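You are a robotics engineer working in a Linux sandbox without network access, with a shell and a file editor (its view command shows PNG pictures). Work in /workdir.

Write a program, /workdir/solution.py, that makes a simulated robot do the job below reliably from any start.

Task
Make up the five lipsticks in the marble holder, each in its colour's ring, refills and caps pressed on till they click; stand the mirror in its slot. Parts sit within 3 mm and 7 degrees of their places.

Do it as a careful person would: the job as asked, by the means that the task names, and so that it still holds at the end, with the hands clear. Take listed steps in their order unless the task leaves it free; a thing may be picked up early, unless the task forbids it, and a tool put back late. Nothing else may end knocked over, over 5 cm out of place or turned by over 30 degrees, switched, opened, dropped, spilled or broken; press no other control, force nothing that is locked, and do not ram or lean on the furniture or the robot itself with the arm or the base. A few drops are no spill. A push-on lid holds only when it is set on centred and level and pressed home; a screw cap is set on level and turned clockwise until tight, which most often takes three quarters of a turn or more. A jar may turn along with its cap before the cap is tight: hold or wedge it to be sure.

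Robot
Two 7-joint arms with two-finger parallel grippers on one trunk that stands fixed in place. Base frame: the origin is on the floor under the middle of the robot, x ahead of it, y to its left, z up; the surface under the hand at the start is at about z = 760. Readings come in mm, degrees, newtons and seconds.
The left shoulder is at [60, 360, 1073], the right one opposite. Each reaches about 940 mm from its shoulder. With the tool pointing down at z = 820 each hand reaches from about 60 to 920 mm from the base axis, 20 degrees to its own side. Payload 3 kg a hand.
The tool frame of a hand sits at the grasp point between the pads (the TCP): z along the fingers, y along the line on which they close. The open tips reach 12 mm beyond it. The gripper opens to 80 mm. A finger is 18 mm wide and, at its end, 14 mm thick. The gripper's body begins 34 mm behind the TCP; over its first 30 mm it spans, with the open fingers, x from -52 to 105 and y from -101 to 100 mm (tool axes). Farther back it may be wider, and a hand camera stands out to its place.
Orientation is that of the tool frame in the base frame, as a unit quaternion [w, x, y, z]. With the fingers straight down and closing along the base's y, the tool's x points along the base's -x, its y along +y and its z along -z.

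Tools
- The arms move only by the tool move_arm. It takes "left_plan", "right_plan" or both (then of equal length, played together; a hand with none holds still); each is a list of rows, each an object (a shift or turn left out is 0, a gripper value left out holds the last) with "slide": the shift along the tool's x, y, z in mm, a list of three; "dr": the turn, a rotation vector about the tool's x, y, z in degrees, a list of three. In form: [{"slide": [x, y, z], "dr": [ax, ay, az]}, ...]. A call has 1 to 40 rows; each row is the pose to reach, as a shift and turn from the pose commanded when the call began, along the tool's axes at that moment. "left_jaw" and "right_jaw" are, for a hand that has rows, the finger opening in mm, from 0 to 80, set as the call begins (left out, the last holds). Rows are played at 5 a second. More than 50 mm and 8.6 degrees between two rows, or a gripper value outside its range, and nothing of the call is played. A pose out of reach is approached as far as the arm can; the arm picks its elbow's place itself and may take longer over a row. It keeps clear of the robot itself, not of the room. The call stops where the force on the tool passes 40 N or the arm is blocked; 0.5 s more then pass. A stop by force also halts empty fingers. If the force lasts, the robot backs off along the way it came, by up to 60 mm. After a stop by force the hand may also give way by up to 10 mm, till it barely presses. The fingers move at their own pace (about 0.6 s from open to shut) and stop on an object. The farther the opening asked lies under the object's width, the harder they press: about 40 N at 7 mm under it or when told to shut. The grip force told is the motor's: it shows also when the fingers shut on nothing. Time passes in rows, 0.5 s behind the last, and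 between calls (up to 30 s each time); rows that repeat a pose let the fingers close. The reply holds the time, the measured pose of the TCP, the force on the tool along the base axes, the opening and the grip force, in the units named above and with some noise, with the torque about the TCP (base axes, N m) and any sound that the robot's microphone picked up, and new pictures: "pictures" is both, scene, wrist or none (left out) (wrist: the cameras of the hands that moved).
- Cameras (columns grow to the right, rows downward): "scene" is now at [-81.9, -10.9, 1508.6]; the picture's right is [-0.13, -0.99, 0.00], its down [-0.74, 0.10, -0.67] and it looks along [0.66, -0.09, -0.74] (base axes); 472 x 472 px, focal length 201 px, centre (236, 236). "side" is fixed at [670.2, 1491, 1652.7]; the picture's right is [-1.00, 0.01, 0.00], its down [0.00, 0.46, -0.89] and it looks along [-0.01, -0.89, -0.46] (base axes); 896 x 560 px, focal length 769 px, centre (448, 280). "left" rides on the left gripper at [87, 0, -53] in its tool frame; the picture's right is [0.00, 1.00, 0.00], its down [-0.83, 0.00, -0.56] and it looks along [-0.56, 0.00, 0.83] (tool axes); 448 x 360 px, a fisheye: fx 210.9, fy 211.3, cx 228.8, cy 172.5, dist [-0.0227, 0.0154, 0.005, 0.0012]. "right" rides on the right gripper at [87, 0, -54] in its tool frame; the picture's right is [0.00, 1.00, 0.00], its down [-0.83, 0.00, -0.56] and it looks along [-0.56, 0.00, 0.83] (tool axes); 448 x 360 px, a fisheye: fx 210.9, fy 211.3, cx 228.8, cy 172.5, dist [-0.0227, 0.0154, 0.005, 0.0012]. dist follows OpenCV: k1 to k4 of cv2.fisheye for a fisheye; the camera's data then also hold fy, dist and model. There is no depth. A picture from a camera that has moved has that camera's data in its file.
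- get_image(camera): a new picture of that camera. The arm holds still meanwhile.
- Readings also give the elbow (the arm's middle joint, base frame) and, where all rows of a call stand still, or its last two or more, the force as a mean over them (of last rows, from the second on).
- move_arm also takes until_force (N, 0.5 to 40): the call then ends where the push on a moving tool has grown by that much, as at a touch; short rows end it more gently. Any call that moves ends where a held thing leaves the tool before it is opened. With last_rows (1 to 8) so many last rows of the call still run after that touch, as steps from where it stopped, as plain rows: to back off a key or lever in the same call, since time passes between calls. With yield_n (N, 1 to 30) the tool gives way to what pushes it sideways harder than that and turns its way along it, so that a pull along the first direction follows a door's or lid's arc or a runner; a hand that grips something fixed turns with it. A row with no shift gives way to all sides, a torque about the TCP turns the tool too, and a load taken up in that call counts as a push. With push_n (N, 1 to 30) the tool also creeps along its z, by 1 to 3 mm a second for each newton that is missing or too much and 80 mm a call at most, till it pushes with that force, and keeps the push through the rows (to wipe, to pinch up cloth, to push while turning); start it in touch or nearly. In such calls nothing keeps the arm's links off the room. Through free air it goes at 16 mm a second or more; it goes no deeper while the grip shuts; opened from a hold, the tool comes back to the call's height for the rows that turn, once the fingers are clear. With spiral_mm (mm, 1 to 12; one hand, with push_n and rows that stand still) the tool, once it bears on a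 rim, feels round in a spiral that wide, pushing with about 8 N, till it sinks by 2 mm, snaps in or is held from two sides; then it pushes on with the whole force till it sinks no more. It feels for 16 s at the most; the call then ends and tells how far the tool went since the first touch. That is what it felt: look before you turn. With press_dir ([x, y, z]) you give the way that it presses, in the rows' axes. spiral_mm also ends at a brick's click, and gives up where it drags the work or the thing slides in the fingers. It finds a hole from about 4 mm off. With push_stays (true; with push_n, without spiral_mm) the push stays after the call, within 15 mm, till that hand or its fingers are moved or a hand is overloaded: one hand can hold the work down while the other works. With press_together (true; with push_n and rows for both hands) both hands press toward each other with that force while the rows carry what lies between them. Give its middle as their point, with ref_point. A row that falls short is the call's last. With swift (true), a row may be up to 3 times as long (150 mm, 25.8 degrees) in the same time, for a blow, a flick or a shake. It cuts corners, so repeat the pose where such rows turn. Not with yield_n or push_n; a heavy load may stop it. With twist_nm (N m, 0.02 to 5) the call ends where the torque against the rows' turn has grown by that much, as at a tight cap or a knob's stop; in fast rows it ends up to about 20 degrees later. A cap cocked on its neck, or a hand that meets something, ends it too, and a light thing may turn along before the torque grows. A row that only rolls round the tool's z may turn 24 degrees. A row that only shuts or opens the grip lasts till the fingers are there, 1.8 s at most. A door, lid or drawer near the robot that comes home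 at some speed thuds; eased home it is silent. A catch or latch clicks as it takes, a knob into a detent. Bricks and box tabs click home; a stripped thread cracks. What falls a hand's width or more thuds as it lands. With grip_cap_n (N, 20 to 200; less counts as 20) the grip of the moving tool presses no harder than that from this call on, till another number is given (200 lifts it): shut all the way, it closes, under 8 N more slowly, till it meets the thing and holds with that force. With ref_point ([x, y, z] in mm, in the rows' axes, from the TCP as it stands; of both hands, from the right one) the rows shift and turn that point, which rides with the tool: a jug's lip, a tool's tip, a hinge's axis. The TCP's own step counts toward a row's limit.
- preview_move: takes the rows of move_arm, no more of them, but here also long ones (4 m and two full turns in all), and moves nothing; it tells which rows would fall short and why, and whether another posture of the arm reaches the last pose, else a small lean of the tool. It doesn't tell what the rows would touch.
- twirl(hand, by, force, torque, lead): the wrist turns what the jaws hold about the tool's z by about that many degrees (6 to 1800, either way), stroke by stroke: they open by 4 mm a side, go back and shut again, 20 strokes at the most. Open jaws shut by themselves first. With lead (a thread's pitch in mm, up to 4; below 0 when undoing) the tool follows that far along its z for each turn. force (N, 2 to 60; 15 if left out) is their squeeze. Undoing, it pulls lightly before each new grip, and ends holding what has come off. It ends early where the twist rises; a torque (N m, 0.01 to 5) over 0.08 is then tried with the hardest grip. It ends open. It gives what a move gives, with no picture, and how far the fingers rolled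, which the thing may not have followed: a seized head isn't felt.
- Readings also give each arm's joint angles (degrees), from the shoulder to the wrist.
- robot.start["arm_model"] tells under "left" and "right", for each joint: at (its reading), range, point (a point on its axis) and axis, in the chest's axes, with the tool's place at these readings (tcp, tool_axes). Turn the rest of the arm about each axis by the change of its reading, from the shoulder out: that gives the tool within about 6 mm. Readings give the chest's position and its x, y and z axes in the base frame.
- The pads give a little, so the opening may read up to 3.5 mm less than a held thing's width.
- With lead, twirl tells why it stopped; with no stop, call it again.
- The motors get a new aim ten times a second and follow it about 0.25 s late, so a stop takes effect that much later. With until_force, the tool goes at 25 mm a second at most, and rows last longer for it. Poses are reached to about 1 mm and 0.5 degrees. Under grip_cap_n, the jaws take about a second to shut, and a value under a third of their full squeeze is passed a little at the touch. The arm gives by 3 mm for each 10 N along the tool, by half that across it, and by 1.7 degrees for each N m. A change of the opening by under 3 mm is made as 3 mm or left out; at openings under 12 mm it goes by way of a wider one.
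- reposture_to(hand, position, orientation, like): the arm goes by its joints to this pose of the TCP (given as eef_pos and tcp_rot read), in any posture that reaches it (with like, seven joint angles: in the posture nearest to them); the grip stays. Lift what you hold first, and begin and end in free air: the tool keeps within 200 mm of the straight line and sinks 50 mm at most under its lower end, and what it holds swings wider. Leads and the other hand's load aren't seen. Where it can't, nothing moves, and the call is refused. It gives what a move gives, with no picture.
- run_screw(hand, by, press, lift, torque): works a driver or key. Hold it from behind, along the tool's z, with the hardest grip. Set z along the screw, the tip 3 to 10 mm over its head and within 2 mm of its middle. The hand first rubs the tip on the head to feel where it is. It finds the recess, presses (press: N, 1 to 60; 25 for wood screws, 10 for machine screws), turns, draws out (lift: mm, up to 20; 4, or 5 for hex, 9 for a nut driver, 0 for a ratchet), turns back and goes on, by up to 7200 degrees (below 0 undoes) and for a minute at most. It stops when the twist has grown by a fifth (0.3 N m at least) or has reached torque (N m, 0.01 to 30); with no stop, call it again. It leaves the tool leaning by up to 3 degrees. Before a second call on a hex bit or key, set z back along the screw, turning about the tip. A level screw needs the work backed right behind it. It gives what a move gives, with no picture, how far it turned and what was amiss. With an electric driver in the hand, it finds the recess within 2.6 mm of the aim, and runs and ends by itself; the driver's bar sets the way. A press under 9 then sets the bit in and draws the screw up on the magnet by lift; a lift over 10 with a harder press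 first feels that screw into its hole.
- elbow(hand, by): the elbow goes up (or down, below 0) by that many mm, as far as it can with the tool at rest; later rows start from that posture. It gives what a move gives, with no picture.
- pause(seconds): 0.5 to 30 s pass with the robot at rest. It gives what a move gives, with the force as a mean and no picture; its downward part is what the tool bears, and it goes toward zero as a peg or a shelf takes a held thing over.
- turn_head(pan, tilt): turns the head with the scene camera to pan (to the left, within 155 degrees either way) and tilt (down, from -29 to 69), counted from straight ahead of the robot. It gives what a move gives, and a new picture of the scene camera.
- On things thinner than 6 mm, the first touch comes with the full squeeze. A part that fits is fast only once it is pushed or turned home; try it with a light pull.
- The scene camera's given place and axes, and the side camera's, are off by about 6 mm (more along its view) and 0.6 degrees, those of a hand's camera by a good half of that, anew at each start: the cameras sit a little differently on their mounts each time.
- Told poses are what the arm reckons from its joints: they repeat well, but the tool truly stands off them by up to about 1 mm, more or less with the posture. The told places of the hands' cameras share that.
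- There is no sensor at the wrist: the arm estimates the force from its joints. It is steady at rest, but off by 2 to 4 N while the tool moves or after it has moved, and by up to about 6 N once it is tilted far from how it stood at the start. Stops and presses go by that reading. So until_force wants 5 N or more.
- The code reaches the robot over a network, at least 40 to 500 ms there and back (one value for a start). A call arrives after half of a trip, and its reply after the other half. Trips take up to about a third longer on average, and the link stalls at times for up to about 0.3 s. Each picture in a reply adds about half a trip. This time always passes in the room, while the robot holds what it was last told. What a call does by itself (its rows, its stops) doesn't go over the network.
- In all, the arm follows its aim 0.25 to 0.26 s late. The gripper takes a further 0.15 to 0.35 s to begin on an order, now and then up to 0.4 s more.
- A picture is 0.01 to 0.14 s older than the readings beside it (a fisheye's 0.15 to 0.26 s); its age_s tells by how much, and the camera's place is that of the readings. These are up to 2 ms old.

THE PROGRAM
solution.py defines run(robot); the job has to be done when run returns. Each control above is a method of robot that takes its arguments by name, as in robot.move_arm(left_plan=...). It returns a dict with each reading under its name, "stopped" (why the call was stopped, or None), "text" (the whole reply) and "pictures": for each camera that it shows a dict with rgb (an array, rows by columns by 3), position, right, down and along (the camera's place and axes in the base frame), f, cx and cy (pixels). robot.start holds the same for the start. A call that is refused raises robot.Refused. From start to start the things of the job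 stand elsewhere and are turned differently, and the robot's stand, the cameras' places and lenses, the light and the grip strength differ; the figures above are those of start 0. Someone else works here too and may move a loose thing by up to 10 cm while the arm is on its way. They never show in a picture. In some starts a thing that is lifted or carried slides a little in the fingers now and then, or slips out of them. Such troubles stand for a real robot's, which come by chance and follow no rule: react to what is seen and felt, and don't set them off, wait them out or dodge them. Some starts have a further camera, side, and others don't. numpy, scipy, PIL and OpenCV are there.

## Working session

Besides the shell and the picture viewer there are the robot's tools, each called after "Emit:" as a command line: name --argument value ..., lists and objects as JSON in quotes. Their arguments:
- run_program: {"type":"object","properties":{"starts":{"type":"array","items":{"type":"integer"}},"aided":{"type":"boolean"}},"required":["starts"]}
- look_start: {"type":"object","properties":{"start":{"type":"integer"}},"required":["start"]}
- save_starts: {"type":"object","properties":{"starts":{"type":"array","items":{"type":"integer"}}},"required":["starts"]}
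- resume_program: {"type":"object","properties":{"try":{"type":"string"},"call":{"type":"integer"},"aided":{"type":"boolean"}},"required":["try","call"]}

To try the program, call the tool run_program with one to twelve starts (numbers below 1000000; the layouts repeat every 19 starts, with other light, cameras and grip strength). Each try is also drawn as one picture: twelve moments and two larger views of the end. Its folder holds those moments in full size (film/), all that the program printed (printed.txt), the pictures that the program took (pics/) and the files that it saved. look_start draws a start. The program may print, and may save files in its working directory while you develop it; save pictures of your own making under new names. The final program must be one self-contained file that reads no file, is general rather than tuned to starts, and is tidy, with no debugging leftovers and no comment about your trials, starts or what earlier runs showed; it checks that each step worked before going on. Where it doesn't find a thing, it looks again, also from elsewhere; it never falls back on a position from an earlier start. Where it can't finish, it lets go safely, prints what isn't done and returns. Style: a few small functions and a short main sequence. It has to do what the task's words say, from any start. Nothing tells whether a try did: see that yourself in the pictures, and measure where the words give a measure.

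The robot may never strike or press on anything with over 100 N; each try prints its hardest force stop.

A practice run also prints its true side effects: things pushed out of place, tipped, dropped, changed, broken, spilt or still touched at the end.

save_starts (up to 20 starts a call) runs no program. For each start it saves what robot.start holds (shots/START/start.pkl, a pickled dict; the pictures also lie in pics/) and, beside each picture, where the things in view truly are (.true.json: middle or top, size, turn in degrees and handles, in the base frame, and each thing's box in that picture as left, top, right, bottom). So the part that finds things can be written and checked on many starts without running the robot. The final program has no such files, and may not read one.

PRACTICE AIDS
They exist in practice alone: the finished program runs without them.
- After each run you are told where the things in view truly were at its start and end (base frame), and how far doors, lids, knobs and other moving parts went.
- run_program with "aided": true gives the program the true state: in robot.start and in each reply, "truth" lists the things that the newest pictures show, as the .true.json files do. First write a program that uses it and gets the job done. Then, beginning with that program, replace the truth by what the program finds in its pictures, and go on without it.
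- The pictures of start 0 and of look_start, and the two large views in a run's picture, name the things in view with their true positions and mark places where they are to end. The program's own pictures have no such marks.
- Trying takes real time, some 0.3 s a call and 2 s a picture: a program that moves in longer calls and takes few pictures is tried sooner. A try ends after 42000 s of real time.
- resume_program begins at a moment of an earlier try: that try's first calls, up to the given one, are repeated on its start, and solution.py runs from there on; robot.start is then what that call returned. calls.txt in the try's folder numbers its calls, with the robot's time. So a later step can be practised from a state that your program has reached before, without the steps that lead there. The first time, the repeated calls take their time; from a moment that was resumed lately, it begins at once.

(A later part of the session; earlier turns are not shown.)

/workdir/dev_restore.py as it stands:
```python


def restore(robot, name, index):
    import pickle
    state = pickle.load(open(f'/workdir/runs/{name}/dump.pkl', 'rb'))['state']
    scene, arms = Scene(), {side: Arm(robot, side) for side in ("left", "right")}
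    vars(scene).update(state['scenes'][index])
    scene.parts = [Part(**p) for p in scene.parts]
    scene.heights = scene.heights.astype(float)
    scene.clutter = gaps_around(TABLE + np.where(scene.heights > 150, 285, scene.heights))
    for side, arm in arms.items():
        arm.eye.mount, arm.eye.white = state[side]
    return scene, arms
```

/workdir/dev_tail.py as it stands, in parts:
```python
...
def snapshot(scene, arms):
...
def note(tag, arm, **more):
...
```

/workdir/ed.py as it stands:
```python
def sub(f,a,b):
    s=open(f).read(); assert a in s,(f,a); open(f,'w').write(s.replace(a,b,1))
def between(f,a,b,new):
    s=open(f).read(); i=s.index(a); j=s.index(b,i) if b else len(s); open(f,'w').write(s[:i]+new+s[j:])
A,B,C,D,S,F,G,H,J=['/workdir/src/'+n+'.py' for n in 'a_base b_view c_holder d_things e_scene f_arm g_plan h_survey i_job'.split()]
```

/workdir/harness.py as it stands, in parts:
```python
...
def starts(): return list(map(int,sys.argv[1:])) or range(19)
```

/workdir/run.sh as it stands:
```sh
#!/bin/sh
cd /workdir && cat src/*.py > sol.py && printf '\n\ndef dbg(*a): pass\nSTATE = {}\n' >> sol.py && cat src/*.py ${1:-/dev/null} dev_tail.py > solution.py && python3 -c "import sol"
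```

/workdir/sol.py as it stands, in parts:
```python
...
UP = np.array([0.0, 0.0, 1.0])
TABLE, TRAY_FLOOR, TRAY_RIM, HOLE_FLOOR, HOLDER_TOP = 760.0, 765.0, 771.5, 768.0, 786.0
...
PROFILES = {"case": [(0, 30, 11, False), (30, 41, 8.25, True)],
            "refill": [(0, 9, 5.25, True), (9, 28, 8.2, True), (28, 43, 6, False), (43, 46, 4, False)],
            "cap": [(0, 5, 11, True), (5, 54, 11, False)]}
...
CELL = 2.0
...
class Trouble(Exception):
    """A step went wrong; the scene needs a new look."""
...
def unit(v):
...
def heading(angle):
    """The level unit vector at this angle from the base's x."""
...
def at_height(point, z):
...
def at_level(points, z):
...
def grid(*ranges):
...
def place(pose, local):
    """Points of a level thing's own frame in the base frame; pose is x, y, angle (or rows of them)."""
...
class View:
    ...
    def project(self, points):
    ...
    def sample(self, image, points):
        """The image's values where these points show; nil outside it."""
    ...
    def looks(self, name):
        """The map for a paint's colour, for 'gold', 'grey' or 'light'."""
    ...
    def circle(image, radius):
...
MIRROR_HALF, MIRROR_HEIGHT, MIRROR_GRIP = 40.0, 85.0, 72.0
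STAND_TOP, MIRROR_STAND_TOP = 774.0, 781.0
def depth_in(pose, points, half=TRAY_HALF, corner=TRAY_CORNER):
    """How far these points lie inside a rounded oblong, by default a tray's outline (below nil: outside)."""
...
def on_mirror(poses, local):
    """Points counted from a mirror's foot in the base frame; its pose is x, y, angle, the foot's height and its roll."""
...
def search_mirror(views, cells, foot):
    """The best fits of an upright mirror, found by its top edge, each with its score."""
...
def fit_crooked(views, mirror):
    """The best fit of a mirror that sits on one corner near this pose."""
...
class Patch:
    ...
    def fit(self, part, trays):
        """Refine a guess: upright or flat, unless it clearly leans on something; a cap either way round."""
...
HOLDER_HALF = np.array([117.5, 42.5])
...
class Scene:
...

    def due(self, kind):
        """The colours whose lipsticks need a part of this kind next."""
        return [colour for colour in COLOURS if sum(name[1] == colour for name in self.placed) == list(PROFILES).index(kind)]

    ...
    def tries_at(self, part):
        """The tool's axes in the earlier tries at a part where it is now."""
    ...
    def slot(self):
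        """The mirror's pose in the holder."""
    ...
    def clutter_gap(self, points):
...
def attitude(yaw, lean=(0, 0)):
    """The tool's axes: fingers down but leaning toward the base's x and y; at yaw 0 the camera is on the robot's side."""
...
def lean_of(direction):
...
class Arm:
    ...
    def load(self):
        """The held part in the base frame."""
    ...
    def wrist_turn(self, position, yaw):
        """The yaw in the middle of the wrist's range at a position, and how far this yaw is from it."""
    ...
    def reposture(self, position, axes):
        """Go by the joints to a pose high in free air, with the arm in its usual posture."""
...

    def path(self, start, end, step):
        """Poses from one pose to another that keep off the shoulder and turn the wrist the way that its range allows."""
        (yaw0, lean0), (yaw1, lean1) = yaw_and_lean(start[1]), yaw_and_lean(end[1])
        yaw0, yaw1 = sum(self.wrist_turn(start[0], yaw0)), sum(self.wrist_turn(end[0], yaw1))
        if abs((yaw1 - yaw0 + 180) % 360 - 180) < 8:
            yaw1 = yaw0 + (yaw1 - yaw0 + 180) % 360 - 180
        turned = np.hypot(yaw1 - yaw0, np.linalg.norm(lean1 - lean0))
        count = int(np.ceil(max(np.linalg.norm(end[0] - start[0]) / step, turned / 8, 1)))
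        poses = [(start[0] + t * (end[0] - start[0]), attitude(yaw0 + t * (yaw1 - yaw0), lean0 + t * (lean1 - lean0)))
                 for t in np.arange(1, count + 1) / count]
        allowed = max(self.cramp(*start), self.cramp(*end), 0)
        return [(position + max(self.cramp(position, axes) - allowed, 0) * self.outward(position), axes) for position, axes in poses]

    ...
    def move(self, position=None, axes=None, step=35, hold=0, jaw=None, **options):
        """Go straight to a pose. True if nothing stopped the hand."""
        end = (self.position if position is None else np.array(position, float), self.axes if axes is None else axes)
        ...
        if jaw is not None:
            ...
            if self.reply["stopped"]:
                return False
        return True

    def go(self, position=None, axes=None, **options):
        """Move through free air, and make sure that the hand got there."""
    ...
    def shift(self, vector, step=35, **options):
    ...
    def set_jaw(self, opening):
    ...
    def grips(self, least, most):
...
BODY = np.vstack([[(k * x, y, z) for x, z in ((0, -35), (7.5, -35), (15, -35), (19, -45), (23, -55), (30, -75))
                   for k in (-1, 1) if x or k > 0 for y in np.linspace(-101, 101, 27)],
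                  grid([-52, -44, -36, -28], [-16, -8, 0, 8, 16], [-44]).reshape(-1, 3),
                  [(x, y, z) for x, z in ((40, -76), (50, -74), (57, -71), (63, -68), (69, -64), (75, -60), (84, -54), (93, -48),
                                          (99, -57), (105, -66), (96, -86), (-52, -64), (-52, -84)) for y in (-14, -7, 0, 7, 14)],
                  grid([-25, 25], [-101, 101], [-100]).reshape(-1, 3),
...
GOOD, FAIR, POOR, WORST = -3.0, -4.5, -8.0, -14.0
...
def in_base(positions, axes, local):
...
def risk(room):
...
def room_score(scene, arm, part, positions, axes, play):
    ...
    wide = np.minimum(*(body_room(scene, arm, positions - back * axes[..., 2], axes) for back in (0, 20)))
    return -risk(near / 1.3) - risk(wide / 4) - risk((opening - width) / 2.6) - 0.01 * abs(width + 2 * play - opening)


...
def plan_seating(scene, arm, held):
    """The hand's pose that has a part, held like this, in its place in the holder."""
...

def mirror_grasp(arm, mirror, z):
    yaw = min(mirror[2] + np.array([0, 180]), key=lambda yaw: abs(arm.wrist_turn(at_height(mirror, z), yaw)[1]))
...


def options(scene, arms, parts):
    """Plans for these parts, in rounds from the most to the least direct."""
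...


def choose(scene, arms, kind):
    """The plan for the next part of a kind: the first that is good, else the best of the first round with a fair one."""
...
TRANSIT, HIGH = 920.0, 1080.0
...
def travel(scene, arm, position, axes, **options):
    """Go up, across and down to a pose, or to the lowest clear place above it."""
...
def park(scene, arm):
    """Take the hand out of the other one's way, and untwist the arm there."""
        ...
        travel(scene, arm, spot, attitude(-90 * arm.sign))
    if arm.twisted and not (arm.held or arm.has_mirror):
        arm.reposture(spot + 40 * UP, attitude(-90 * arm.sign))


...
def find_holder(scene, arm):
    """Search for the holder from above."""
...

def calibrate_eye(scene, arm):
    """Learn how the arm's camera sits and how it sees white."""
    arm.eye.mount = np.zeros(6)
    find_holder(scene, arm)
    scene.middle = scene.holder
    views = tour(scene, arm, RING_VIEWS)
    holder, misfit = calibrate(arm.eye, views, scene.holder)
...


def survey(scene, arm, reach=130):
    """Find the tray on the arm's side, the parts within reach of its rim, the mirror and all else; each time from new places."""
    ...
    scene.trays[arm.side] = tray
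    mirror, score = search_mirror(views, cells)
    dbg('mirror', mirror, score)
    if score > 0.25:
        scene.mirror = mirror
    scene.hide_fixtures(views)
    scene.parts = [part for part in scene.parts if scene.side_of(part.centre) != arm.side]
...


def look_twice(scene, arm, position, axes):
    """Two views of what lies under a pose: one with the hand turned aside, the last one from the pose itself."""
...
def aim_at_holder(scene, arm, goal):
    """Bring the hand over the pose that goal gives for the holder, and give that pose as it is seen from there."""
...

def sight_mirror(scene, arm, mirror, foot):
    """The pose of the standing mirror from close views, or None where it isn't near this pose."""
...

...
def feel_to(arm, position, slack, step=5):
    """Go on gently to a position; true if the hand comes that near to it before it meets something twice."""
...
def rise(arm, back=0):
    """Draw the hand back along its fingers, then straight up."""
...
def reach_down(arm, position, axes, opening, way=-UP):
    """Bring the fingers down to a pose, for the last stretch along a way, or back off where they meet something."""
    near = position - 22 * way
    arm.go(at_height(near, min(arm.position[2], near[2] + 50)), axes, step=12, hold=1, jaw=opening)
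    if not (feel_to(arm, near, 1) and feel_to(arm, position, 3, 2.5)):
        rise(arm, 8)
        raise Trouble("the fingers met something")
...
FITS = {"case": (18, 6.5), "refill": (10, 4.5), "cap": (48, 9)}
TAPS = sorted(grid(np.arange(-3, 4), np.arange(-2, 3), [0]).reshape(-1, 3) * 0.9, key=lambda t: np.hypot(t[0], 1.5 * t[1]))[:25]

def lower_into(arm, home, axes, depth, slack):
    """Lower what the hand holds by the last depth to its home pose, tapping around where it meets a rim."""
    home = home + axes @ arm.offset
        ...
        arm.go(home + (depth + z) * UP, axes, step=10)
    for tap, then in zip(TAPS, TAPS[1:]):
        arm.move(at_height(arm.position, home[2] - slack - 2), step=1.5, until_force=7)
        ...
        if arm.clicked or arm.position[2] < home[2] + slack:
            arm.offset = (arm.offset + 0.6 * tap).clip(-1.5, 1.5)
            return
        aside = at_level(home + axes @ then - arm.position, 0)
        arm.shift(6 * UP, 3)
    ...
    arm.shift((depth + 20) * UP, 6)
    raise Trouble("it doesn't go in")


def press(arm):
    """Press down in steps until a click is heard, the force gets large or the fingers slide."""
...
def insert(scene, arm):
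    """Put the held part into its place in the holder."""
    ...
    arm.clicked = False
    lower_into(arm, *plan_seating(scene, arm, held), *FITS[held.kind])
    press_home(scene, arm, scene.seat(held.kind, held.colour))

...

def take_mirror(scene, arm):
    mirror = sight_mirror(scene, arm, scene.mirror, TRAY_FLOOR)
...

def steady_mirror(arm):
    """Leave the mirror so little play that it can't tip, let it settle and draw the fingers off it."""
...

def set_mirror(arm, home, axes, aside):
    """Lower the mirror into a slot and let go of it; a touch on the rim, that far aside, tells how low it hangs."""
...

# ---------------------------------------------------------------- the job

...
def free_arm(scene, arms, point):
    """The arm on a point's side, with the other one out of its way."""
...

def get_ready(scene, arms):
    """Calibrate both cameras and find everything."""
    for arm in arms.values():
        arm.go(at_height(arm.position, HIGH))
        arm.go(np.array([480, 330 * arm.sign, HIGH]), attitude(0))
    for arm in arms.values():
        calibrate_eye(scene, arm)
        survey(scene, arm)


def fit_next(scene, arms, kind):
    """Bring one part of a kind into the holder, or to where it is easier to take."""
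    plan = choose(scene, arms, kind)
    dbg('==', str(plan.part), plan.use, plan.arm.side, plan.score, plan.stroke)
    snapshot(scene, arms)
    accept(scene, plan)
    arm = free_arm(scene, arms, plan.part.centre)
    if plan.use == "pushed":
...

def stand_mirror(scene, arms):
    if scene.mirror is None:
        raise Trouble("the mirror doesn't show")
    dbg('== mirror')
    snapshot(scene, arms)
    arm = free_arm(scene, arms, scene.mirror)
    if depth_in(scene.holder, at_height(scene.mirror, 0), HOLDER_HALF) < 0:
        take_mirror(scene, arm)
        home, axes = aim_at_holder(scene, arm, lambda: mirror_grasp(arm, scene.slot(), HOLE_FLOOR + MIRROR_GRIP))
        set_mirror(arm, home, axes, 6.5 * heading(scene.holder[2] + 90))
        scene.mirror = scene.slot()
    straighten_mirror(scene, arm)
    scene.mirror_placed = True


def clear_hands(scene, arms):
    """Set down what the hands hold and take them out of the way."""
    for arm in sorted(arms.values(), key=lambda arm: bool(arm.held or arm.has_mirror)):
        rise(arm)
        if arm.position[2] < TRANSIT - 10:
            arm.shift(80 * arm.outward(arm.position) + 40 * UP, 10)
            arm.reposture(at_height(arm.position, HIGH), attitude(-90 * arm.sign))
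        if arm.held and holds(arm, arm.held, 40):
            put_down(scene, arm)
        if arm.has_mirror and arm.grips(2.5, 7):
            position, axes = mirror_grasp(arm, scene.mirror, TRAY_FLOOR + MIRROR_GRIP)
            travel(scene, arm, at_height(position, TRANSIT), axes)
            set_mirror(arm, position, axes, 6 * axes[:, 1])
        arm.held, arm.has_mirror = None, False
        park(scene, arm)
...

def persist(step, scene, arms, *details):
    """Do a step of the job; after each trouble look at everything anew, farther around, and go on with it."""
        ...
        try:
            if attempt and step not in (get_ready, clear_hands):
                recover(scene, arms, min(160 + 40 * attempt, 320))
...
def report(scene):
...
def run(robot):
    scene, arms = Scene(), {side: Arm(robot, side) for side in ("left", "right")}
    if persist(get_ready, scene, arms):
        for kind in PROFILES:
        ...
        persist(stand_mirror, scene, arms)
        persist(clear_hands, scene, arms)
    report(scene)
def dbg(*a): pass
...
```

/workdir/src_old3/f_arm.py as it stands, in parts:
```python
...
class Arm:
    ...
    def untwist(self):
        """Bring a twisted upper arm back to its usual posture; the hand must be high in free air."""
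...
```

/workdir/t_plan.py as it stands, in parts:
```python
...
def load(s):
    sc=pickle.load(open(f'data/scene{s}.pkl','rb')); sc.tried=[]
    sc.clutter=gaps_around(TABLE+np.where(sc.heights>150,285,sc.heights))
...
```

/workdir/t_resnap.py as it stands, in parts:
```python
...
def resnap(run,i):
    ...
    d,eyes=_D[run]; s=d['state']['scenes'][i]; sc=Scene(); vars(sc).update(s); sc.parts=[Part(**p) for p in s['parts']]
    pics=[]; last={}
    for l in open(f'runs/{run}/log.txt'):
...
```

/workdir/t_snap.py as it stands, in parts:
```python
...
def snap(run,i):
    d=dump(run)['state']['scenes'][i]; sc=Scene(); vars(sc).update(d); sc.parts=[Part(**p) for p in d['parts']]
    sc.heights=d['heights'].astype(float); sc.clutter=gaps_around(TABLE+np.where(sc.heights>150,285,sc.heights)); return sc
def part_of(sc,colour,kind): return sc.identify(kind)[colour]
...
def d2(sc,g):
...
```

```bash
cd /workdir && ps aux | grep t_plan | head -3; cat /tmp/plan.txt; export OMP_NUM_THREADS=1 OPENBLAS_NUM_THREADS=1; cat > /tmp/e3.py <<'E'
import sys; sys.path.insert(0,'/workdir')
from ed import *
# scene
sub(S,'''    def due(self, kind):''','''    def in_holder(self, point):
        return depth_in(self.holder, at_height(point, 0), HOLDER_HALF) > 0

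    def due(self, kind):''')
# plan
between(G,"def mirror_grasp(","def options(",'''def mirror_grasp(arm, mirror):
    foot, grip = on_mirror(mirror, np.outer([0, MIRROR_GRIP], UP))
    yaw = min(mirror[2] + np.array([0, 180]), key=lambda yaw: abs(arm.wrist_turn(grip, yaw)[1]))
    return grip, attitude(yaw, lean_of(foot - grip))


''')
sub(G,'''    return -risk(near / 1.3) - risk(wide / 4) - risk((opening - width) / 2.6) - 0.01 * abs(width + 2 * play - opening)
''','''    score = -risk(near / 1.3) - risk(wide / 4) - risk((opening - width) / 2.6) - 0.01 * abs(width + 2 * play - opening)
    if len(scene.tries_at(part)) > 0:  # what stood in the way may be larger than it looks
        score -= 4 * np.exp(-np.maximum(scene.clutter_gap(in_base(positions, axes, BODY)).min(-1), 0) / 14)
    return score
''')
sub(G,"if len(scene.tries_at(part)) > 0:","if scene.tries_at(part):")
# survey
sub(H,'''    mirror, score = search_mirror(views, cells)
    dbg('mirror', mirror, score)
    if score > 0.25:
        scene.mirror = mirror
''','''    for mirror, score in sorted(search_mirror(views, cells, TRAY_FLOOR), key=lambda fit: fit[1]):
        if score > (0.17 if depth_in(tray, at_height(mirror, 0)) > 0 else 0.34):
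            dbg('mirror', mirror, score)
            scene.mirror = mirror
''')
between(H,"def sight_mirror(",None,'''def sight_mirror(scene, arm):
    """Renew the mirror's place from close views. Gives its pose, which has a roll where it sits on one corner."""
    foot = HOLE_FLOOR if scene.in_holder(scene.mirror) else TRAY_FLOOR
    position, axes = mirror_grasp(arm, scene.mirror)
    views = look_twice(scene, arm, at_height(position, TRANSIT), axes)
    cells = at_height(position, 0) + grid(*[np.arange(-130, 131, CELL)] * 2, [0])[:, :, 0]
    upright, score = max(search_mirror(views, cells, foot), key=lambda fit: fit[1])
    crooked, other = fit_crooked(views, scene.mirror)
    dbg('mirror', upright, upright - scene.mirror, score, crooked, other)
    note('mirror', arm, mirror=upright)
    if max(score, other) < 0.3:
        raise Trouble("the mirror isn't where it was")
    mirror = crooked if other > 1.2 * score else upright
    scene.mirror = np.array([*mirror[:3], foot, 0])
    return mirror


def sight_held_mirror(arm, drop):
    """How far the held mirror is off the middle along the tool's x, from the corner that hangs this low under the camera."""
    view, spots = arm.view(), np.arange(20, 60, 0.25)
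    gold = view.sample(view.looks("gold"), in_base(*arm.pose, grid(spots, [-1, 0, 1], [drop])[:, :, 0])).max(1)
    slide = spots[np.cumsum(gold - 0.5).argmax()] + 0.7 - MIRROR_HALF
    dbg('hang', drop, 'slide', slide)
    note('heldmirror', arm, drop=drop)
    return slide * (abs(slide) > 1.5)
''')
sub(H,'''def calibrate_eye(scene, arm):
    """Learn how the arm's camera sits and how it sees white."""
    arm.eye.mount = np.zeros(6)
    find_holder(scene, arm)
    scene.middle = scene.holder
''','''def calibrate_eye(scene, arm):
    """Learn how the arm's camera sits and how it sees white."""
''')
# job
sub(J,'''    arm.go(at_height(near, min(arm.position[2], near[2] + 50)), axes, step=12, hold=1, jaw=opening)
    if not (feel_to(arm, near, 1) and feel_to(arm, position, 3, 2.5)):
''','''    arm.go(at_height(near, arm.position[2]), axes, step=12, hold=1, jaw=opening)
    if not (feel_to(arm, near, 1) and feel_to(arm, position, 3, 2.5)):
''')
sub(J,'''def lower_into(arm, home, axes, depth, slack):
    """Lower what the hand holds by the last depth to its home pose, tapping around where it meets a rim."""''','''def lower_into(arm, home, axes, depth, slack, taps=25):
    """Lower what the hand holds by the last depth to its home pose, tapping around where it meets a rim. True if it gets there."""''')
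sub(J,"for tap, then in zip(TAPS, TAPS[1:]):","for tap, then in zip(TAPS[:taps], TAPS[1:]):")
sub(J,'''clip(-1.5, 1.5)
            return
''','''clip(-1.5, 1.5)
            return True
''')
sub(J,'''    raise Trouble("it doesn't go in")
''','''    return False
''')
sub(J,'''    lower_into(arm, *plan_seating(scene, arm, held), *FITS[held.kind])
''','''    if not lower_into(arm, *plan_seating(scene, arm, held), *FITS[held.kind]):
        raise Trouble(f"the {held} doesn't go in")
''')
between(J,"def take_mirror(","def steady_mirror",'''def take_mirror(arm, mirror):
    reach_down(arm, *mirror_grasp(arm, mirror), 20)
    arm.set_jaw(0)
    if not arm.grips(2.5, 7):
        arm.set_jaw(20)
        raise Trouble("the fingers missed the mirror")
    arm.has_mirror = True
    arm.shift(25 * UP, 4)


''')
between(J,"def set_mirror(","# ---------------------------------------------------------------- the job",'''def set_mirror(arm, slot, rim):
    """Lower the mirror into a slot whose rim is at that height and let go of it. True if it went in."""
    home, axes = mirror_grasp(arm, slot)
    depth = rim - slot[3]
    # A press on the rim beside the slot squares the mirror in the fingers and tells how low it hangs.
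    beside = home + depth * UP + 6.3 * heading(slot[2] + 90)
    arm.go(beside + 26 * UP, axes, step=10, hold=1)
    if arm.move(beside - 14 * UP, step=1.5, until_force=15) or not arm.grips(2.5, 7):
        rise(arm)
        raise Trouble("the mirror doesn't meet the slot's rim")
    drop, arm.clicked = arm.position[2] - rim, False
    arm.shift(6 * UP, 3, hold=2, pictures="wrist")
    home = at_height(home - sight_held_mirror(arm, drop) * axes[:, 0], slot[3] + drop)
    if not lower_into(arm, home, axes, depth, 3, 9):
        return False
    arm.has_mirror = False
    steady_mirror(arm)
    return True


def insert_mirror(scene, arm):
    """Put the held mirror into its slot in the holder."""
    for _ in range(3):
        aim_at_holder(scene, arm, lambda: mirror_grasp(arm, scene.slot()))
        if set_mirror(arm, scene.slot(), HOLDER_TOP):
            scene.mirror = scene.slot()
            return
    raise Trouble("the mirror doesn't go in")


def return_mirror(scene, arm):
    """Put the held mirror back where it was taken from."""
    position, axes = mirror_grasp(arm, scene.mirror)
    travel(scene, arm, at_height(position, TRANSIT), axes)
    if not set_mirror(arm, scene.mirror, HOLDER_TOP if scene.in_holder(scene.mirror) else MIRROR_STAND_TOP):
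        raise Trouble("the mirror doesn't go back")


''')
between(J,"def get_ready(","def fit_next(",'''def get_ready(scene, arms):
    """Calibrate both cameras and find everything."""
    for arm in arms.values():
        spot = np.array([480, 330 * arm.sign, HIGH])
        arm.go(at_height(arm.position, HIGH))
        arm.go(spot, attitude(0))
        arm.untwist(spot, attitude(0))
    for arm, other in itertools.permutations(arms.values()):
        arm.eye.mount = np.zeros(6)
        find_holder(scene, arm)
        scene.middle = scene.holder
        park(scene, other)
        calibrate_eye(scene, arm)
        survey(scene, arm)


''')
between(J,"def stand_mirror(","def clear_hands(",'''def stand_mirror(scene, arms):
    """Bring the mirror into its slot, anew where it sits crooked, and nudge it upright where it leans."""
    if scene.mirror is None:
        raise Trouble("the mirror doesn't show")
    dbg('== mirror')
    snapshot(scene, arms)
    arm = free_arm(scene, arms, scene.mirror)
    for _ in range(6):
        mirror = sight_mirror(scene, arm)
        if mirror[4] or not scene.in_holder(mirror):
            take_mirror(arm, mirror)
            insert_mirror(scene, arm)
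            continue
        position, axes = aim_at_holder(scene, arm, lambda: mirror_grasp(arm, scene.slot()))
        scene.mirror_placed = abs(at_height(mirror - scene.slot(), 0) @ axes[:, 1]) < 2
        if scene.mirror_placed:
            return
        reach_down(arm, position + 8 * UP, axes, 27)
        steady_mirror(arm)
    raise Trouble("the mirror doesn't show upright in its slot")


''')
sub(J,'''            position, axes = mirror_grasp(arm, scene.mirror, TRAY_FLOOR + MIRROR_GRIP)
            travel(scene, arm, at_height(position, TRANSIT), axes)
            set_mirror(arm, position, axes, 6 * axes[:, 1])
''','''            return_mirror(scene, arm)
''')
sub(J,'''def persist(step, scene, arms, *details):''','''def persist(step, scene, arms, *details, look_anew=True):''')
sub(J,"if attempt and step not in (get_ready, clear_hands):","if attempt and look_anew:")
sub(J,"if persist(get_ready, scene, arms):","if persist(get_ready, scene, arms, look_anew=False):")
sub(J,"persist(clear_hands, scene, arms)","persist(clear_hands, scene, arms, look_anew=False)")
sub(F,'''    def path(self,''','''    def untwist(self, position, axes):
        if self.twisted and not (self.held or self.has_mirror):
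            self.reposture(position, axes)

    def path(self,''')
sub(H,'''    if arm.twisted and not (arm.held or arm.has_mirror):
        arm.reposture(spot + 40 * UP, attitude(-90 * arm.sign))
''','''    arm.untwist(spot + 40 * UP, attitude(-90 * arm.sign))
''')
sub('t_plan.py',"sc.tried=[]","sc.tried=[]; sc.mirror=np.array([*sc.mirror[:3],765,0])")
sub('t_snap.py',"sc.heights=d['heights']","sc.mirror=np.array([*sc.mirror[:3],765,0]); sc.heights=d['heights']")
sub('t_resnap.py',"    pics=[]; last={}","    pics=[]; last={}; sc.mirror=np.array([*sc.mirror[:3],765,0])")
sub('sv.py',"V={}","V={}; sc.mirror=None if sc.mirror is None else np.array([*sc.mirror[:3],765,0])")
sub('dev_restore.py',"    scene.heights = scene.h","    scene.mirror = np.array([*scene.mirror[:3], 765, 0])\n    scene.heights = scene.h")
E
python3 /tmp/e3.py && ./run.sh && grep -n "mirror" src/*.py | grep -v "def \|\"\"\"" | wc -l
```

```text
2; 36s
81
```

```bash
cd /workdir && sleep 240; cat /tmp/plan.txt; which py-spy
```

```text
2; 36s
multiprocessing.pool.RemoteTraceback: 
"""
Traceback (most recent call last):
  File "/workdir/t_plan.py", line 19, in one
    row.append(f"{p.colour[:3]}-{kind}{'^' if p.axis[2]>.9 else ''} {g.use} {desc(sc,g)}"+(' %s%.0f'%('slide' if abs(unit(g.stroke)@p.axis)>.5 else 'roll',np.linalg.norm(g.stroke)) if g.stroke is not None else ''))
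                                                                             ~~~~^^^^^^
  File "/workdir/t_plan.py", line 11, in desc
    return '%.1f(l%.0f f%.1f b%.0f w%.0f)'%(g.score,np.degrees(np.arccos(-g.axes[2,2])),finger_room(sc,g.position[None],g.axes[None],np.array([g.opening]),p)[0],body_room(sc,g.arm,g.position[None],g.axes[None])[0],g.opening)
                                                                                        ~~~~~~~~~~~^^^^^^^^^^^^^^^^^^^^^^^^^^^^^^^^^^^^^^^^^^^^^^^^^^^^^^^^^^
TypeError: finger_room() takes 4 positional arguments but 5 were given
"""

The above exception was the direct cause of the following exception:

Traceback (most recent call last):
  File "/workdir/t_plan.py", line 25, in <module>
    with mp.Pool(2) as P: P.map(one,starts(),1)
                          ~~~~~^^^^^^^^^^^^^^^^
TypeError: finger_room() takes 4 positional arguments but 5 were givenwhich: no py-spy in (/usr/local/sbin:/usr/local/bin:/usr/sbin:/usr/bin:/sbin:/bin)
```

```bash
cd /workdir && export OMP_NUM_THREADS=1 OPENBLAS_NUM_THREADS=1 && cat > t_all.py <<'E'
from t_snap import *
def one(s):
    t=time.time(); sc=load(s); row=[]
    for kind in PROFILES:
        n=0
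        while sc.due(kind):
            g=choose(sc,ARMS,kind); p=g.part; n+=1
            if g.score<-4.5 or g.use=='pushed': row.append(d2(sc,g))
            if g.use=='pushed' and g.score>WORST and n<12: p.centre=p.centre+g.stroke-g.row[4]*unit(g.stroke); continue
            sc.parts.remove(p)
            if p.kind==kind: sc.placed.append((kind,p.colour))
    print(s,'%.0fs'%(time.time()-t),*row,sep='\n   ',flush=True)
if __name__=='__main__':
  import multiprocessing as mp
  with mp.Pool(2) as P: P.map(one,starts(),1)
E
timeout 570 python3 t_all.py > /tmp/plan.txt 2>&1; cat /tmp/plan.txt | tr '\n' '@' | sed 's/@   \([0-9]*s\)/ \1/g' | tr '@' '\n'
```

```text
2 35s
3 56s
   pushed red refill -3.9 (lean 18 yaw -58 f1.3 b12 w80 cramp -104 post -0.7 slide58)
6 48s
   pushed orange refill -1.8 (lean 1 yaw 98 f5.8 b12 w61 cramp -171 post -0.0 slide35)
8 42s
   pushed orange refill -2.4 (lean 5 yaw -33 f2.9 b12 w22 cramp -1 post -0.0 roll10)
7 45s
   pushed orange refill -1.2 (lean 2 yaw 89 f9.3 b12 w80 cramp -59 post -0.0 slide61)
9 28s
10 111s
   pushed red refill -2.5 (lean 18 yaw 31 f5.7 b11 w73 cramp -69 post -0.5 slide47)
   pushed orange refill -5.5 (lean 10 yaw -33 f0.9 b12 w60 cramp -13 post -0.2 slide15)
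   pushed orange refill -1.1 (lean 9 yaw -20 f3.3 b12 w33 cramp -3 post -0.1 roll11)
11 112s
   moved purple cap -4.7 (lean 9 yaw 12 f4.4 b1 w81 cramp -343 post -0.1 skew80)
12 51s
   pushed pink refill -1.7 (lean 1 yaw 1 f6.6 b12 w10 cramp -268 post -0.0 slide95)
14 33s
```

```bash
cd /workdir && export OMP_NUM_THREADS=1 OPENBLAS_NUM_THREADS=1 && python3 - <<'E'
from ed import *
sub('t_all.py',"if __name__","def safe(s):\n    try: one(s)\n    except Exception:\n        import traceback; print(s,traceback.format_exc()[-400:],flush=True)\nif __name__")
sub('t_all.py',"P.map(one","P.map(safe")
E
timeout 570 python3 t_all.py 0 1 4 5 13 15 16 17 18 > /tmp/plan.txt 2>&1; cat /tmp/plan.txt
```

```text
0 Traceback (most recent call last):
  File "/workdir/t_all.py", line 14, in safe
    try: one(s)
         ~~~^^^
  File "/workdir/t_all.py", line 7, in one
    g=choose(sc,ARMS,kind); p=g.part; n+=1
  File "/workdir/sol.py", line 1327, in choose
    raise Trouble(f"no {kind} shows")
sol.Trouble: no cap shows

1 Traceback (most recent call last):
  File "/workdir/t_all.py", line 14, in safe
    try: one(s)
         ~~~^^^
  File "/workdir/t_all.py", line 7, in one
    g=choose(sc,ARMS,kind); p=g.part; n+=1
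  File "/workdir/sol.py", line 1327, in choose
    raise Trouble(f"no {kind} shows")
sol.Trouble: no cap shows

4 Traceback (most recent call last):
  File "/workdir/t_all.py", line 14, in safe
    try: one(s)
         ~~~^^^
  File "/workdir/t_all.py", line 7, in one
    g=choose(sc,ARMS,kind); p=g.part; n+=1
  File "/workdir/sol.py", line 1327, in choose
    raise Trouble(f"no {kind} shows")
sol.Trouble: no cap shows

5 Traceback (most recent call last):
  File "/workdir/t_all.py", line 14, in safe
    try: one(s)
         ~~~^^^
  File "/workdir/t_all.py", line 7, in one
    g=choose(sc,ARMS,kind); p=g.part; n+=1
  File "/workdir/sol.py", line 1327, in choose
    raise Trouble(f"no {kind} shows")
sol.Trouble: no cap shows

15 Traceback (most recent call last):
  File "/workdir/t_all.py", line 14, in safe
    try: one(s)
         ~~~^^^
  File "/workdir/t_all.py", line 7, in one
    g=choose(sc,ARMS,kind); p=g.part; n+=1
  File "/workdir/sol.py", line 1327, in choose
    raise Trouble(f"no {kind} shows")
sol.Trouble: no cap shows

16
   36s
   pushed orange refill -1.1 (lean 1 yaw 93 f4.3 b12 w13 cramp -55 post -0.0 slide46)
17
   47s
   pushed purple refill -1.3 (lean 8 yaw -77 f2.3 b12 w80 cramp -34 post -0.1 roll22)
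18
   63s
   pushed red refill -2.8 (lean 12 yaw -4 f5.4 b7 w80 cramp -145 post -0.3 slide76)
```

```bash
cd /workdir && cat dev_restore.py > tmp_main.py && cat >> tmp_main.py <<'E'


def run(robot):
    scene, arms = restore(robot, '023_start39', 28)
    arms['right'].offset = np.array([1.08, 0, 0])
    persist(stand_mirror, scene, arms)
    persist(clear_hands, scene, arms, look_anew=False)
    report(scene)
E
./run.sh tmp_main.py; grep -n "^ *8\(0[7-9]\|1[01]\)\b" runs/023_start39/calls.txt | cut -c1-200; head -3 runs/023_start39/calls.txt | cut -c1-200; grep -n "#80[6-9]\|#810" runs/023_start39/log.txt | cut -c1-120
```

```text
807:807 2033.6 s move_arm
808:808 2035.2 s move_arm
809:809 2038.6 s move_arm
810:810 2041.5 s move_arm
811:811 2044.5 s move_arm
1 1.2 s move_arm
2 2.6 s move_arm
3 3.4 s move_arm
1163:  #806  t2031.6 r 3 [519.7, -66.1, 840.0] F [0.6, 1.1, 4.6] w 21.2 27.7 q [ 54  23 -20 128  16  31 -69] 
1164:  #807  t2033.6 r 5 [519.4, -66.3, 839.5] F [-0.1, 0.1, 1.6] w 30.3 0.1 q [ 54  23 -20 128  16  30 -69] {'right_jaw
1165:  #808  t2035.2 r 5 [519.3, -66.5, 919.9] F [0.5, 1.1, 0.2] w 30.3 0.1 q [ 55  13 -23 128   8  40 -63] 
1167:  #809  t2038.6 r 14 [500.8, 24.0, 919.7] F [0.0, -0.4, 1.5] w 79.9 0.0 q [ 74  21 -33 119  16  44  32] pic194 {'ri
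1171:  #810  t2041.5 r 11 [548.4, -269.9, 920.2] F [-0.7, -0.4, 1.7] w 79.9 0.0 q [ 53   7 -42 137   7  38  -5] pic195 {
```

Emit:
resume_program --try "023_start39" --call 809

```text
start 39: the program ran to its end; ended at 2578 s after 292 calls; force stops 0; side effects: none; picture: runs/024_start39/film.png
truly, at the start (base frame, mm): lipstick holder middle [531.0, 23.0, 773.0], turned -91.0 degrees; red lipstick case middle [479.0, 478.0, 780.0], turned -147.0 degrees; pink lipstick case middle [492.0, -275.0, 785.0], turned -90.0 degrees; orange lipstick case middle [562.0, 322.0, 785.0], turned -132.0 degrees; purple lipstick case middle [615.0, -273.0, 780.0], turned 121.0 degrees; brown lipstick case middle [514.0, 427.0, 785.0], turned -82.0 degrees; two-sided mirror middle [547.0, -275.0, 807.0], turned -90.0 degrees; red lipstick refill middle [559.0, -169.0, 773.0], turned 159.0 degrees; pink lipstick refill middle [408.0, 236.0, 768.0], turned -174.0 degrees; orange lipstick refill middle [525.0, -382.0, 773.0], turned 84.0 degrees; purple lipstick refill middle [405.0, 469.0, 768.0], turned -124.0 degrees; brown lipstick refill middle [525.0, 196.0, 768.0], turned -90.0 degrees; red lipstick cap middle [459.0, 382.0, 776.0], turned 105.0 degrees; pink lipstick cap middle [425.0, -369.0, 776.0], turned 83.0 degrees; orange lipstick cap middle [584.0, 398.0, 776.0], turned 87.0 degrees; purple lipstick cap middle [444.0, -275.0, 776.0], turned -26.0 degrees
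truly, at the end (base frame, mm): lipstick holder middle [531.0, 23.0, 773.0], turned -91.0 degrees; red lipstick case middle [523.0, 111.0, 788.0], turned 132.0 degrees; pink lipstick case middle [521.0, 67.0, 788.0], turned -176.0 degrees; orange lipstick case middle [521.0, 22.0, 788.0], turned 145.0 degrees; purple lipstick case middle [520.0, -21.0, 788.0], turned -139.0 degrees; brown lipstick case middle [519.0, -65.0, 788.0], turned -162.0 degrees; two-sided mirror middle [562.0, 22.0, 810.0], turned -91.0 degrees; red lipstick refill middle [523.0, 111.0, 822.0], turned 173.0 degrees; pink lipstick refill middle [521.0, 67.0, 822.0], turned 162.0 degrees; orange lipstick refill middle [521.0, 22.0, 822.0], turned -13.0 degrees; purple lipstick refill middle [520.0, -21.0, 822.0], turned 165.0 degrees; brown lipstick refill middle [519.0, -65.0, 822.0], turned -79.0 degrees; red lipstick cap middle [523.0, 111.0, 825.0], turned -169.0 degrees; pink lipstick cap middle [521.0, 67.0, 825.0], turned -180.0 degrees; orange lipstick cap middle [521.0, 22.0, 825.0], turned 173.0 degrees; purple lipstick cap middle [520.0, -21.0, 825.0], turned -170.0 degrees
Trouble: the mirror doesn't go in.
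The five lipsticks are made up and the mirror stands in its slot.
```

```bash
cd /workdir && grep -v "^  #\|^    " runs/024_start39/log.txt | cut -c1-150 | sed 's/\] \[.*\] [0-9.]* \[.*\]$/]/' | head -70; grep "^  #" runs/024_start39/log.txt | sed -n 8,20p | cut -c1-170
```

```text
== mirror
snapshot 0
mirror [ 548.23 -269.01   90.41  765.      0.  ] [-0.02  1.06  0.01  0.    0.  ] 0.68 [ 548.25 -268.99   90.34  765.14   -0.31] 0.68
holder [531.34  23.39 268.78] [ 0.33  0.02 -0.05] 0.91
hang 72.1 slide 0.7
tap [-0.65 -0.57 17.1 ]
tap [-0.74  0.03 17.1 ]
tap [ 0.67  0.3  16.8 ]
tap [ 0.55 -0.6  16.5 ]
tap [-0.22  0.62 16.3 ]
tap [-1.05 -0.66 16.1 ]
tap [-0.62  0.63 16.4 ]
tap [ 0.45 -0.79 15.9 ]
tap [ 1.08  0.59 16.  ]
holder [531.14  23.46 268.82] [-0.21  0.07  0.03] 0.91
hang 72.7 slide 2.45
tap [-0.7   0.07 14.7 ]
tap [-0.51 -0.23 14.6 ]
tap [ 0.3   0.35 13.8 ]
tap [-0.12 -0.94 13.7 ]
tap [ 1.11  0.44 13.4 ]
tap [-1.52 -0.91 12.6 ]
tap [ 0.51  0.65 13.  ]
tap [ 0.2  -0.04 12.6 ]
tap [ 0.7   0.15 11.6 ]
holder [531.14  23.75 268.8 ] [-0.    0.29 -0.02] 0.91
hang 75.0 slide 5.95
tap [-0.63 -0.26  8.6 ]
tap [-0.21  0.34  8.2 ]
tap [ 0.47 -0.38  7.8 ]
tap [-0.33 -0.66  7.5 ]
tap [0.29 0.42 7.3 ]
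tap [-1.12  0.05  6.9 ]
tap [-1.32  0.16  6.2 ]
tap [ 1.37 -0.6   6.8 ]
tap [0.69 0.62 6.1 ]
TROUBLE the mirror doesn't go in
hang 72.9 slide 9.7
tap [-0.29 -0.43  2.6 ]
holder [529.91  22.77 268.77] [-1.23 -0.98 -0.03] 0.85
holder [530.98  23.16 268.92] [1.08 0.39 0.15] 0.85
tray [514.19 344.83   0.47] 0.82
tray [ 492.83 -269.68    0.1 ] 0.61
mirror [ 549.27 -262.85   92.54  765.      0.  ] 0.35
== mirror
snapshot 1
mirror [ 548.47 -262.57   90.7   765.      0.  ] [-0.8   0.28 -1.84  0.    0.  ] 0.49 [ 548.33 -259.16   90.84  771.64   -9.77] 0.72
holder [531.32  23.68 268.76] [ 0.34  0.52 -0.16] 0.91
hang 73.1 slide 1.45
tap [-0.06 -0.11 16.4 ]
tap [-0.77 -0.49 16.1 ]
tap [ 0.94  0.27 15.6 ]
tap [ 0.32 -0.92 15.4 ]
tap [-0.05  0.49 15.1 ]
tap [-1.38 -0.68 14.8 ]
tap [-0.34  0.9  14.5 ]
tap [ 0.73 -0.62 14.2 ]
tap [ 1.15  0.57 14.1 ]
holder [531.1   23.5  268.86] [-0.22 -0.17  0.1 ] 0.91
hang 75.2 slide 4.45
tap [-1.44 -0.51 11.  ]
tap [-1.22  0.38  9.9 ]
tap [ 0.55 -0.65  9.6 ]
tap [ 0.35 -0.65  9.3 ]
tap [0.28 0.75 9.1 ]
tap [-0.94 -0.32  9.  ]
tap [-0.43  0.27  8.8 ]
tap [ 0.15 -0.94  8.3 ]
tap [1.08 0.84 8.7 ]
holder [531.56  23.62 268.56] [ 0.46  0.12 -0.3 ] 0.9
  #8  t2057.5 r 3 [548.4, -268.5, 949.8] F [0.0, 1.0, 0.5] w 4.9 28.1 q [ 49   2 -39 136   2  42 -81] 
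  #9  t2060.7 r 13 [560.9, 22.8, 949.5] F [0.1, 0.7, 1.0] w 4.9 28.3 q [ 67  25 -33 107  17  52  17] pic2 
  #10  t2063.8 r 12 [561.4, 22.5, 949.8] F [-0.9, 1.1, 0.3] w 4.9 28.3 q [ 57  23 -22 107  11  52 -58] pic3 
  #11  t2066.1 r 8 [568.2, 22.7, 884.1] F [-0.4, -0.4, 1.2] w 4.9 28.0 q [ 54  30 -19 108  14  44 -61] 
  #12  t2071.5 r 27 [569.3, 22.5, 858.1] F [0.8, -0.2, 3.4] w 4.9 28.3 q [ 53  33 -17 108  14  42 -61] {'until_force': 15} stopped in row 24 (right hand): touch's line, a
  #13  t2072.9 r 4 [568.5, 22.5, 863.6] F [-0.3, 0.3, 0.2] w 4.9 28.1 q [ 53  32 -18 108  14  42 -61] pic4 
  #14  t2074.0 r 2 [561.7, 21.5, 877.6] F [-0.3, 0.3, 0.5] w 4.9 27.8 q [ 54  30 -18 109  12  43 -60] 
  #15  t2074.8 r 1 [561.2, 22.2, 871.4] F [-0.3, 0.6, 1.5] w 4.9 28.2 q [ 54  30 -18 109  13  42 -60] 
  #16  t2075.6 r 1 [561.9, 21.8, 864.0] F [0.2, -0.3, 0.5] w 4.9 28.0 q [ 54  31 -17 109  13  42 -60] 
  #17  t2077.9 r 20 [562.4, 22.3, 857.2] F [-0.1, 0.6, 2.8] w 4.9 28.2 q [ 53  32 -17 108  14  42 -60] {'until_force': 7} stopped in row 9 (right hand): touch's line, as 
  #18  t2078.9 r 2 [562.1, 22.2, 863.3] F [-0.3, 0.5, 0.4] w 4.9 27.7 q [ 53  31 -17 109  13  42 -60] 
  #19  t2079.7 r 1 [562.1, 22.2, 863.0] F [-0.4, 0.5, 0.3] w 4.9 28.6 q [ 53  31 -17 109  13  42 -60] 
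  #20  t2081.9 r 19 [561.8, 22.4, 857.2] F [-0.4, 0.1, 2.3] w 4.9 27.8 q [ 53  32 -17 109  13  42 -60] {'until_force': 7} stopped in row 8 (right hand): touch's line, as 
```

```bash
cd /workdir && export OMP_NUM_THREADS=1 OPENBLAS_NUM_THREADS=1 && grep -v "^  #\|^    " runs/024_start39/log.txt | cut -c1-150 | sed 's/\] \[.*\] [0-9.]* \[.*\]$/]/' | tail -n +71 | head -20; cat > t_hm4.py <<'E'
from t_mir import *
d,eyes=load(sys.argv[1]); ims=[]
H=[np.array([float(x) for x in l[l.index('[')+1:l.index(']')].split()]) for l in open(f'runs/{sys.argv[1]}/log.txt') if l.startswith('holder')]
for n in [n for n in d['state']['notes'] if n['tag']=='heldmirror'][:int(sys.argv[2])]:
    v=view(d,eyes,n['pic']); P,A=n['pose']
    pts=np.vstack([in_base(P,A,np.array([[40,k*2.5,n['drop']] for k in(-1,1)])),place(H[0],[[x,30.5+k*3,786] for x in(-41,41) for k in (-1,1)])])
    x,y=v.project(pts); Z=10; im=cv2.resize(np.ascontiguousarray(v.picture['rgb'][:,:,::-1]),None,fx=Z,fy=Z,interpolation=cv2.INTER_CUBIC)
    for a,b in zip(x,y): cv2.circle(im,(int((a+.5)*Z),int((b+.5)*Z)),2,(255,255,0),-1)
    ims.append(im[int(y[0]-15)*Z:int(y[0]+85)*Z,int(x[0]-25)*Z:int(x[0]+25)*Z])
cv2.imwrite('v/a.png',np.hstack(ims))
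E
python3 t_hm4.py 024_start39 3
```

```text
hang 77.7 slide 9.2
tap [-0.41  0.36  4.1 ]
tap [-0.04 -0.65  4.  ]
tap [0.09 0.45 3.2 ]
tap [ 0.46 -0.66  2.8 ]
mirror [563.05  28.62  88.23 768.     0.  ] [   1.      5.76 -180.33    0.      0.  ] 0.46 [563.06  34.74 268.16 774.74  15.87] 0.72
holder [531.21  23.22 269.1 ] [-0.35 -0.4   0.54] 0.91
hang 72.4 slide 0.7
tap [-1.05  0.05  0.2 ]
mirror [561.77  22.    89.21 768.     0.  ] [   0.06   -0.75 -179.89    0.      0.  ] 0.63 [561.73  22.32 269.08 769.13   0.83] 0.64
holder [531.29  23.34 268.88] [ 0.08  0.12 -0.22] 0.91
cpu 16.04
```

View /workdir/v/a.png

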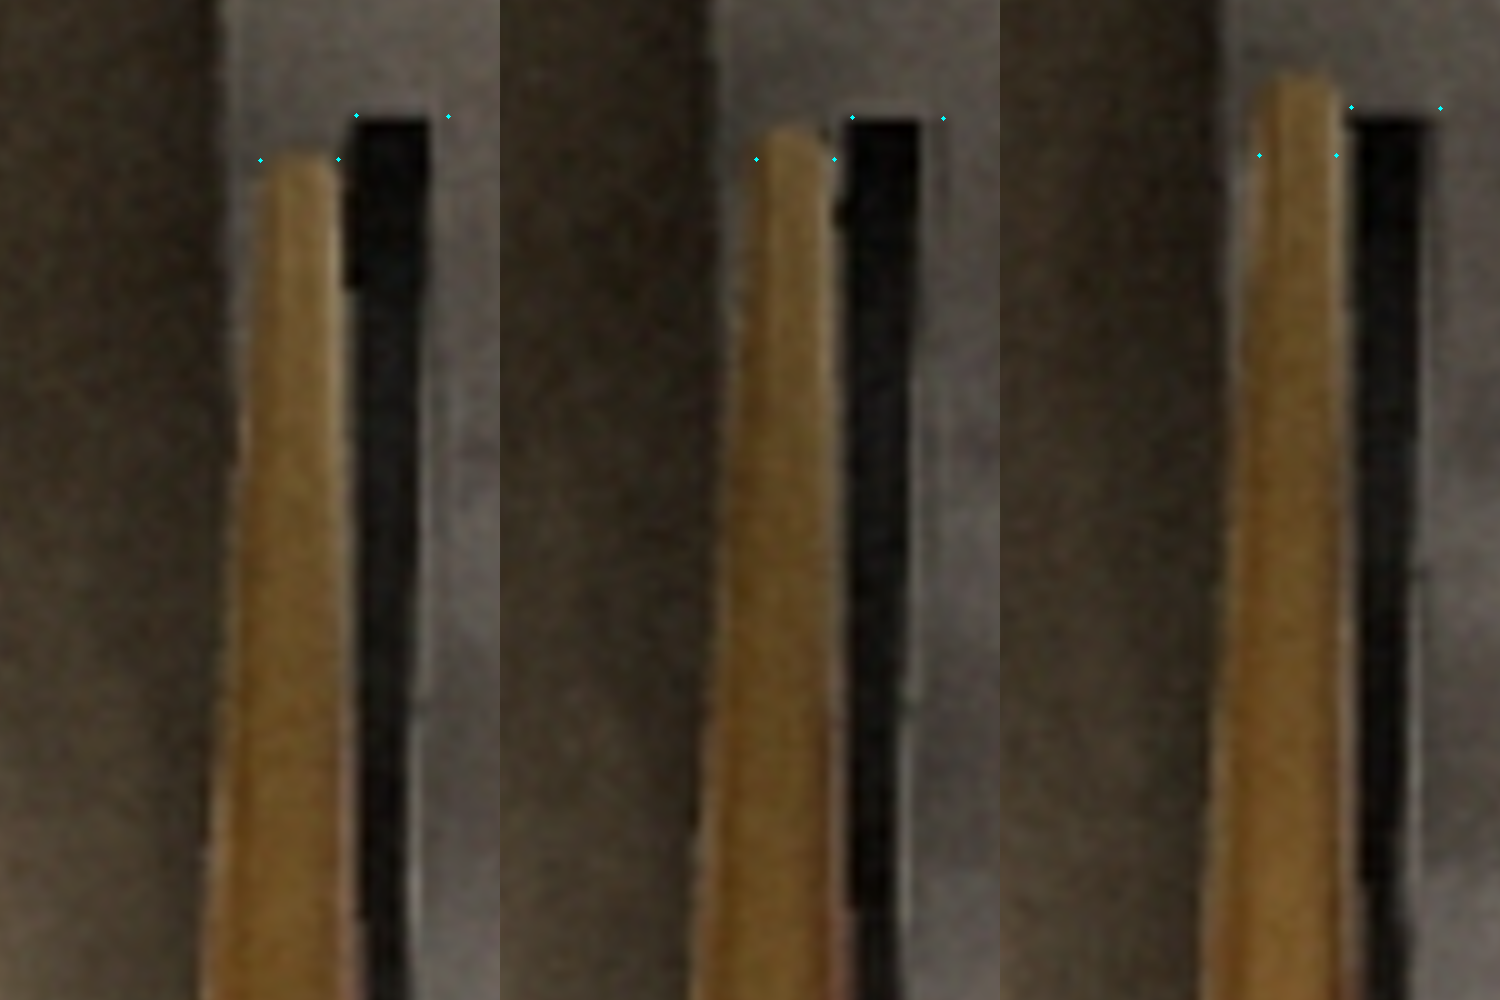

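```bash
cd /workdir && cat > /tmp/e4.py <<'E'
import sys; sys.path.insert(0,'/workdir')
from ed import *
between(J,"def lower_into(","def press(arm)",'''def lower_into(arm, home, axes, depth, slack, step=1.5, taps=25):
    """Lower what the hand holds by the last depth to its home pose, tapping around where it meets a rim.

    Gives the tap at which it went in, or None.
    """
    for z in (20, 13, 6):
        arm.go(home + (depth + z) * UP, axes, step=10)
    for tap, then in zip(TAPS[:taps], TAPS[1:]):
        arm.move(at_height(arm.position, home[2] - slack - 2), step=step, until_force=7)
        dbg('tap', (arm.position - home) @ axes * [1, 1, -1], arm.force, arm.opening, arm.offset)
        if not arm.clicked and (not arm.grips(2.5, 80) or arm.position[2] < home[2] - slack - 1):
            break
        if arm.clicked or arm.position[2] < home[2] + slack:
            return tap
        aside = at_level(home + axes @ then - arm.position, 0)
        arm.shift(6 * UP, 3)
        arm.shift(aside)
    arm.shift((depth + 20) * UP, 6)
    return None


''')
sub(J,'''    if not lower_into(arm, *plan_seating(scene, arm, held), *FITS[held.kind]):
        raise Trouble(f"the {held} doesn't go in")
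''','''    home, axes = plan_seating(scene, arm, held)
    tap = lower_into(arm, home + axes @ arm.offset, axes, *FITS[held.kind])
    if tap is None:
        raise Trouble(f"the {held} doesn't go in")
    arm.offset = (arm.offset + 0.6 * tap).clip(-1.5, 1.5)
''')
sub(J,"    if not lower_into(arm, home, axes, depth, 3, 9):\n","    if lower_into(arm, home, axes, depth, 3, step=0.75, taps=13) is None:\n")
sub(J,"step=1.5, until_force=15)","step=1.5, until_force=22)")
sub(H,"+ 0.7 - MIRROR_HALF","+ 0.4 - MIRROR_HALF")
sub(H,"return slide * (abs(slide) > 1.5)","return slide")
E
python3 /tmp/e4.py; cat dev_restore.py > tmp_main.py && cat >> tmp_main.py <<'E'


_shm = sight_held_mirror
ERR = [-2.0, 0]
def sight_held_mirror(arm, drop):
    return _shm(arm, drop) + (ERR.pop(0) if ERR else 0)


def run(robot):
    scene, arms = restore(robot, '023_start39', 28)
    persist(stand_mirror, scene, arms)
    arm = arms['right']
    for e in (2.2, 0, 0):
        ERR[:] = [e]
        dbg('--- again', e)
        take_mirror(arm, sight_mirror(scene, arm)); insert_mirror(scene, arm)
    persist(stand_mirror, scene, arms)
    persist(clear_hands, scene, arms, look_anew=False)
    report(scene)
E
./run.sh tmp_main.py
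```

```text
(no output)
```

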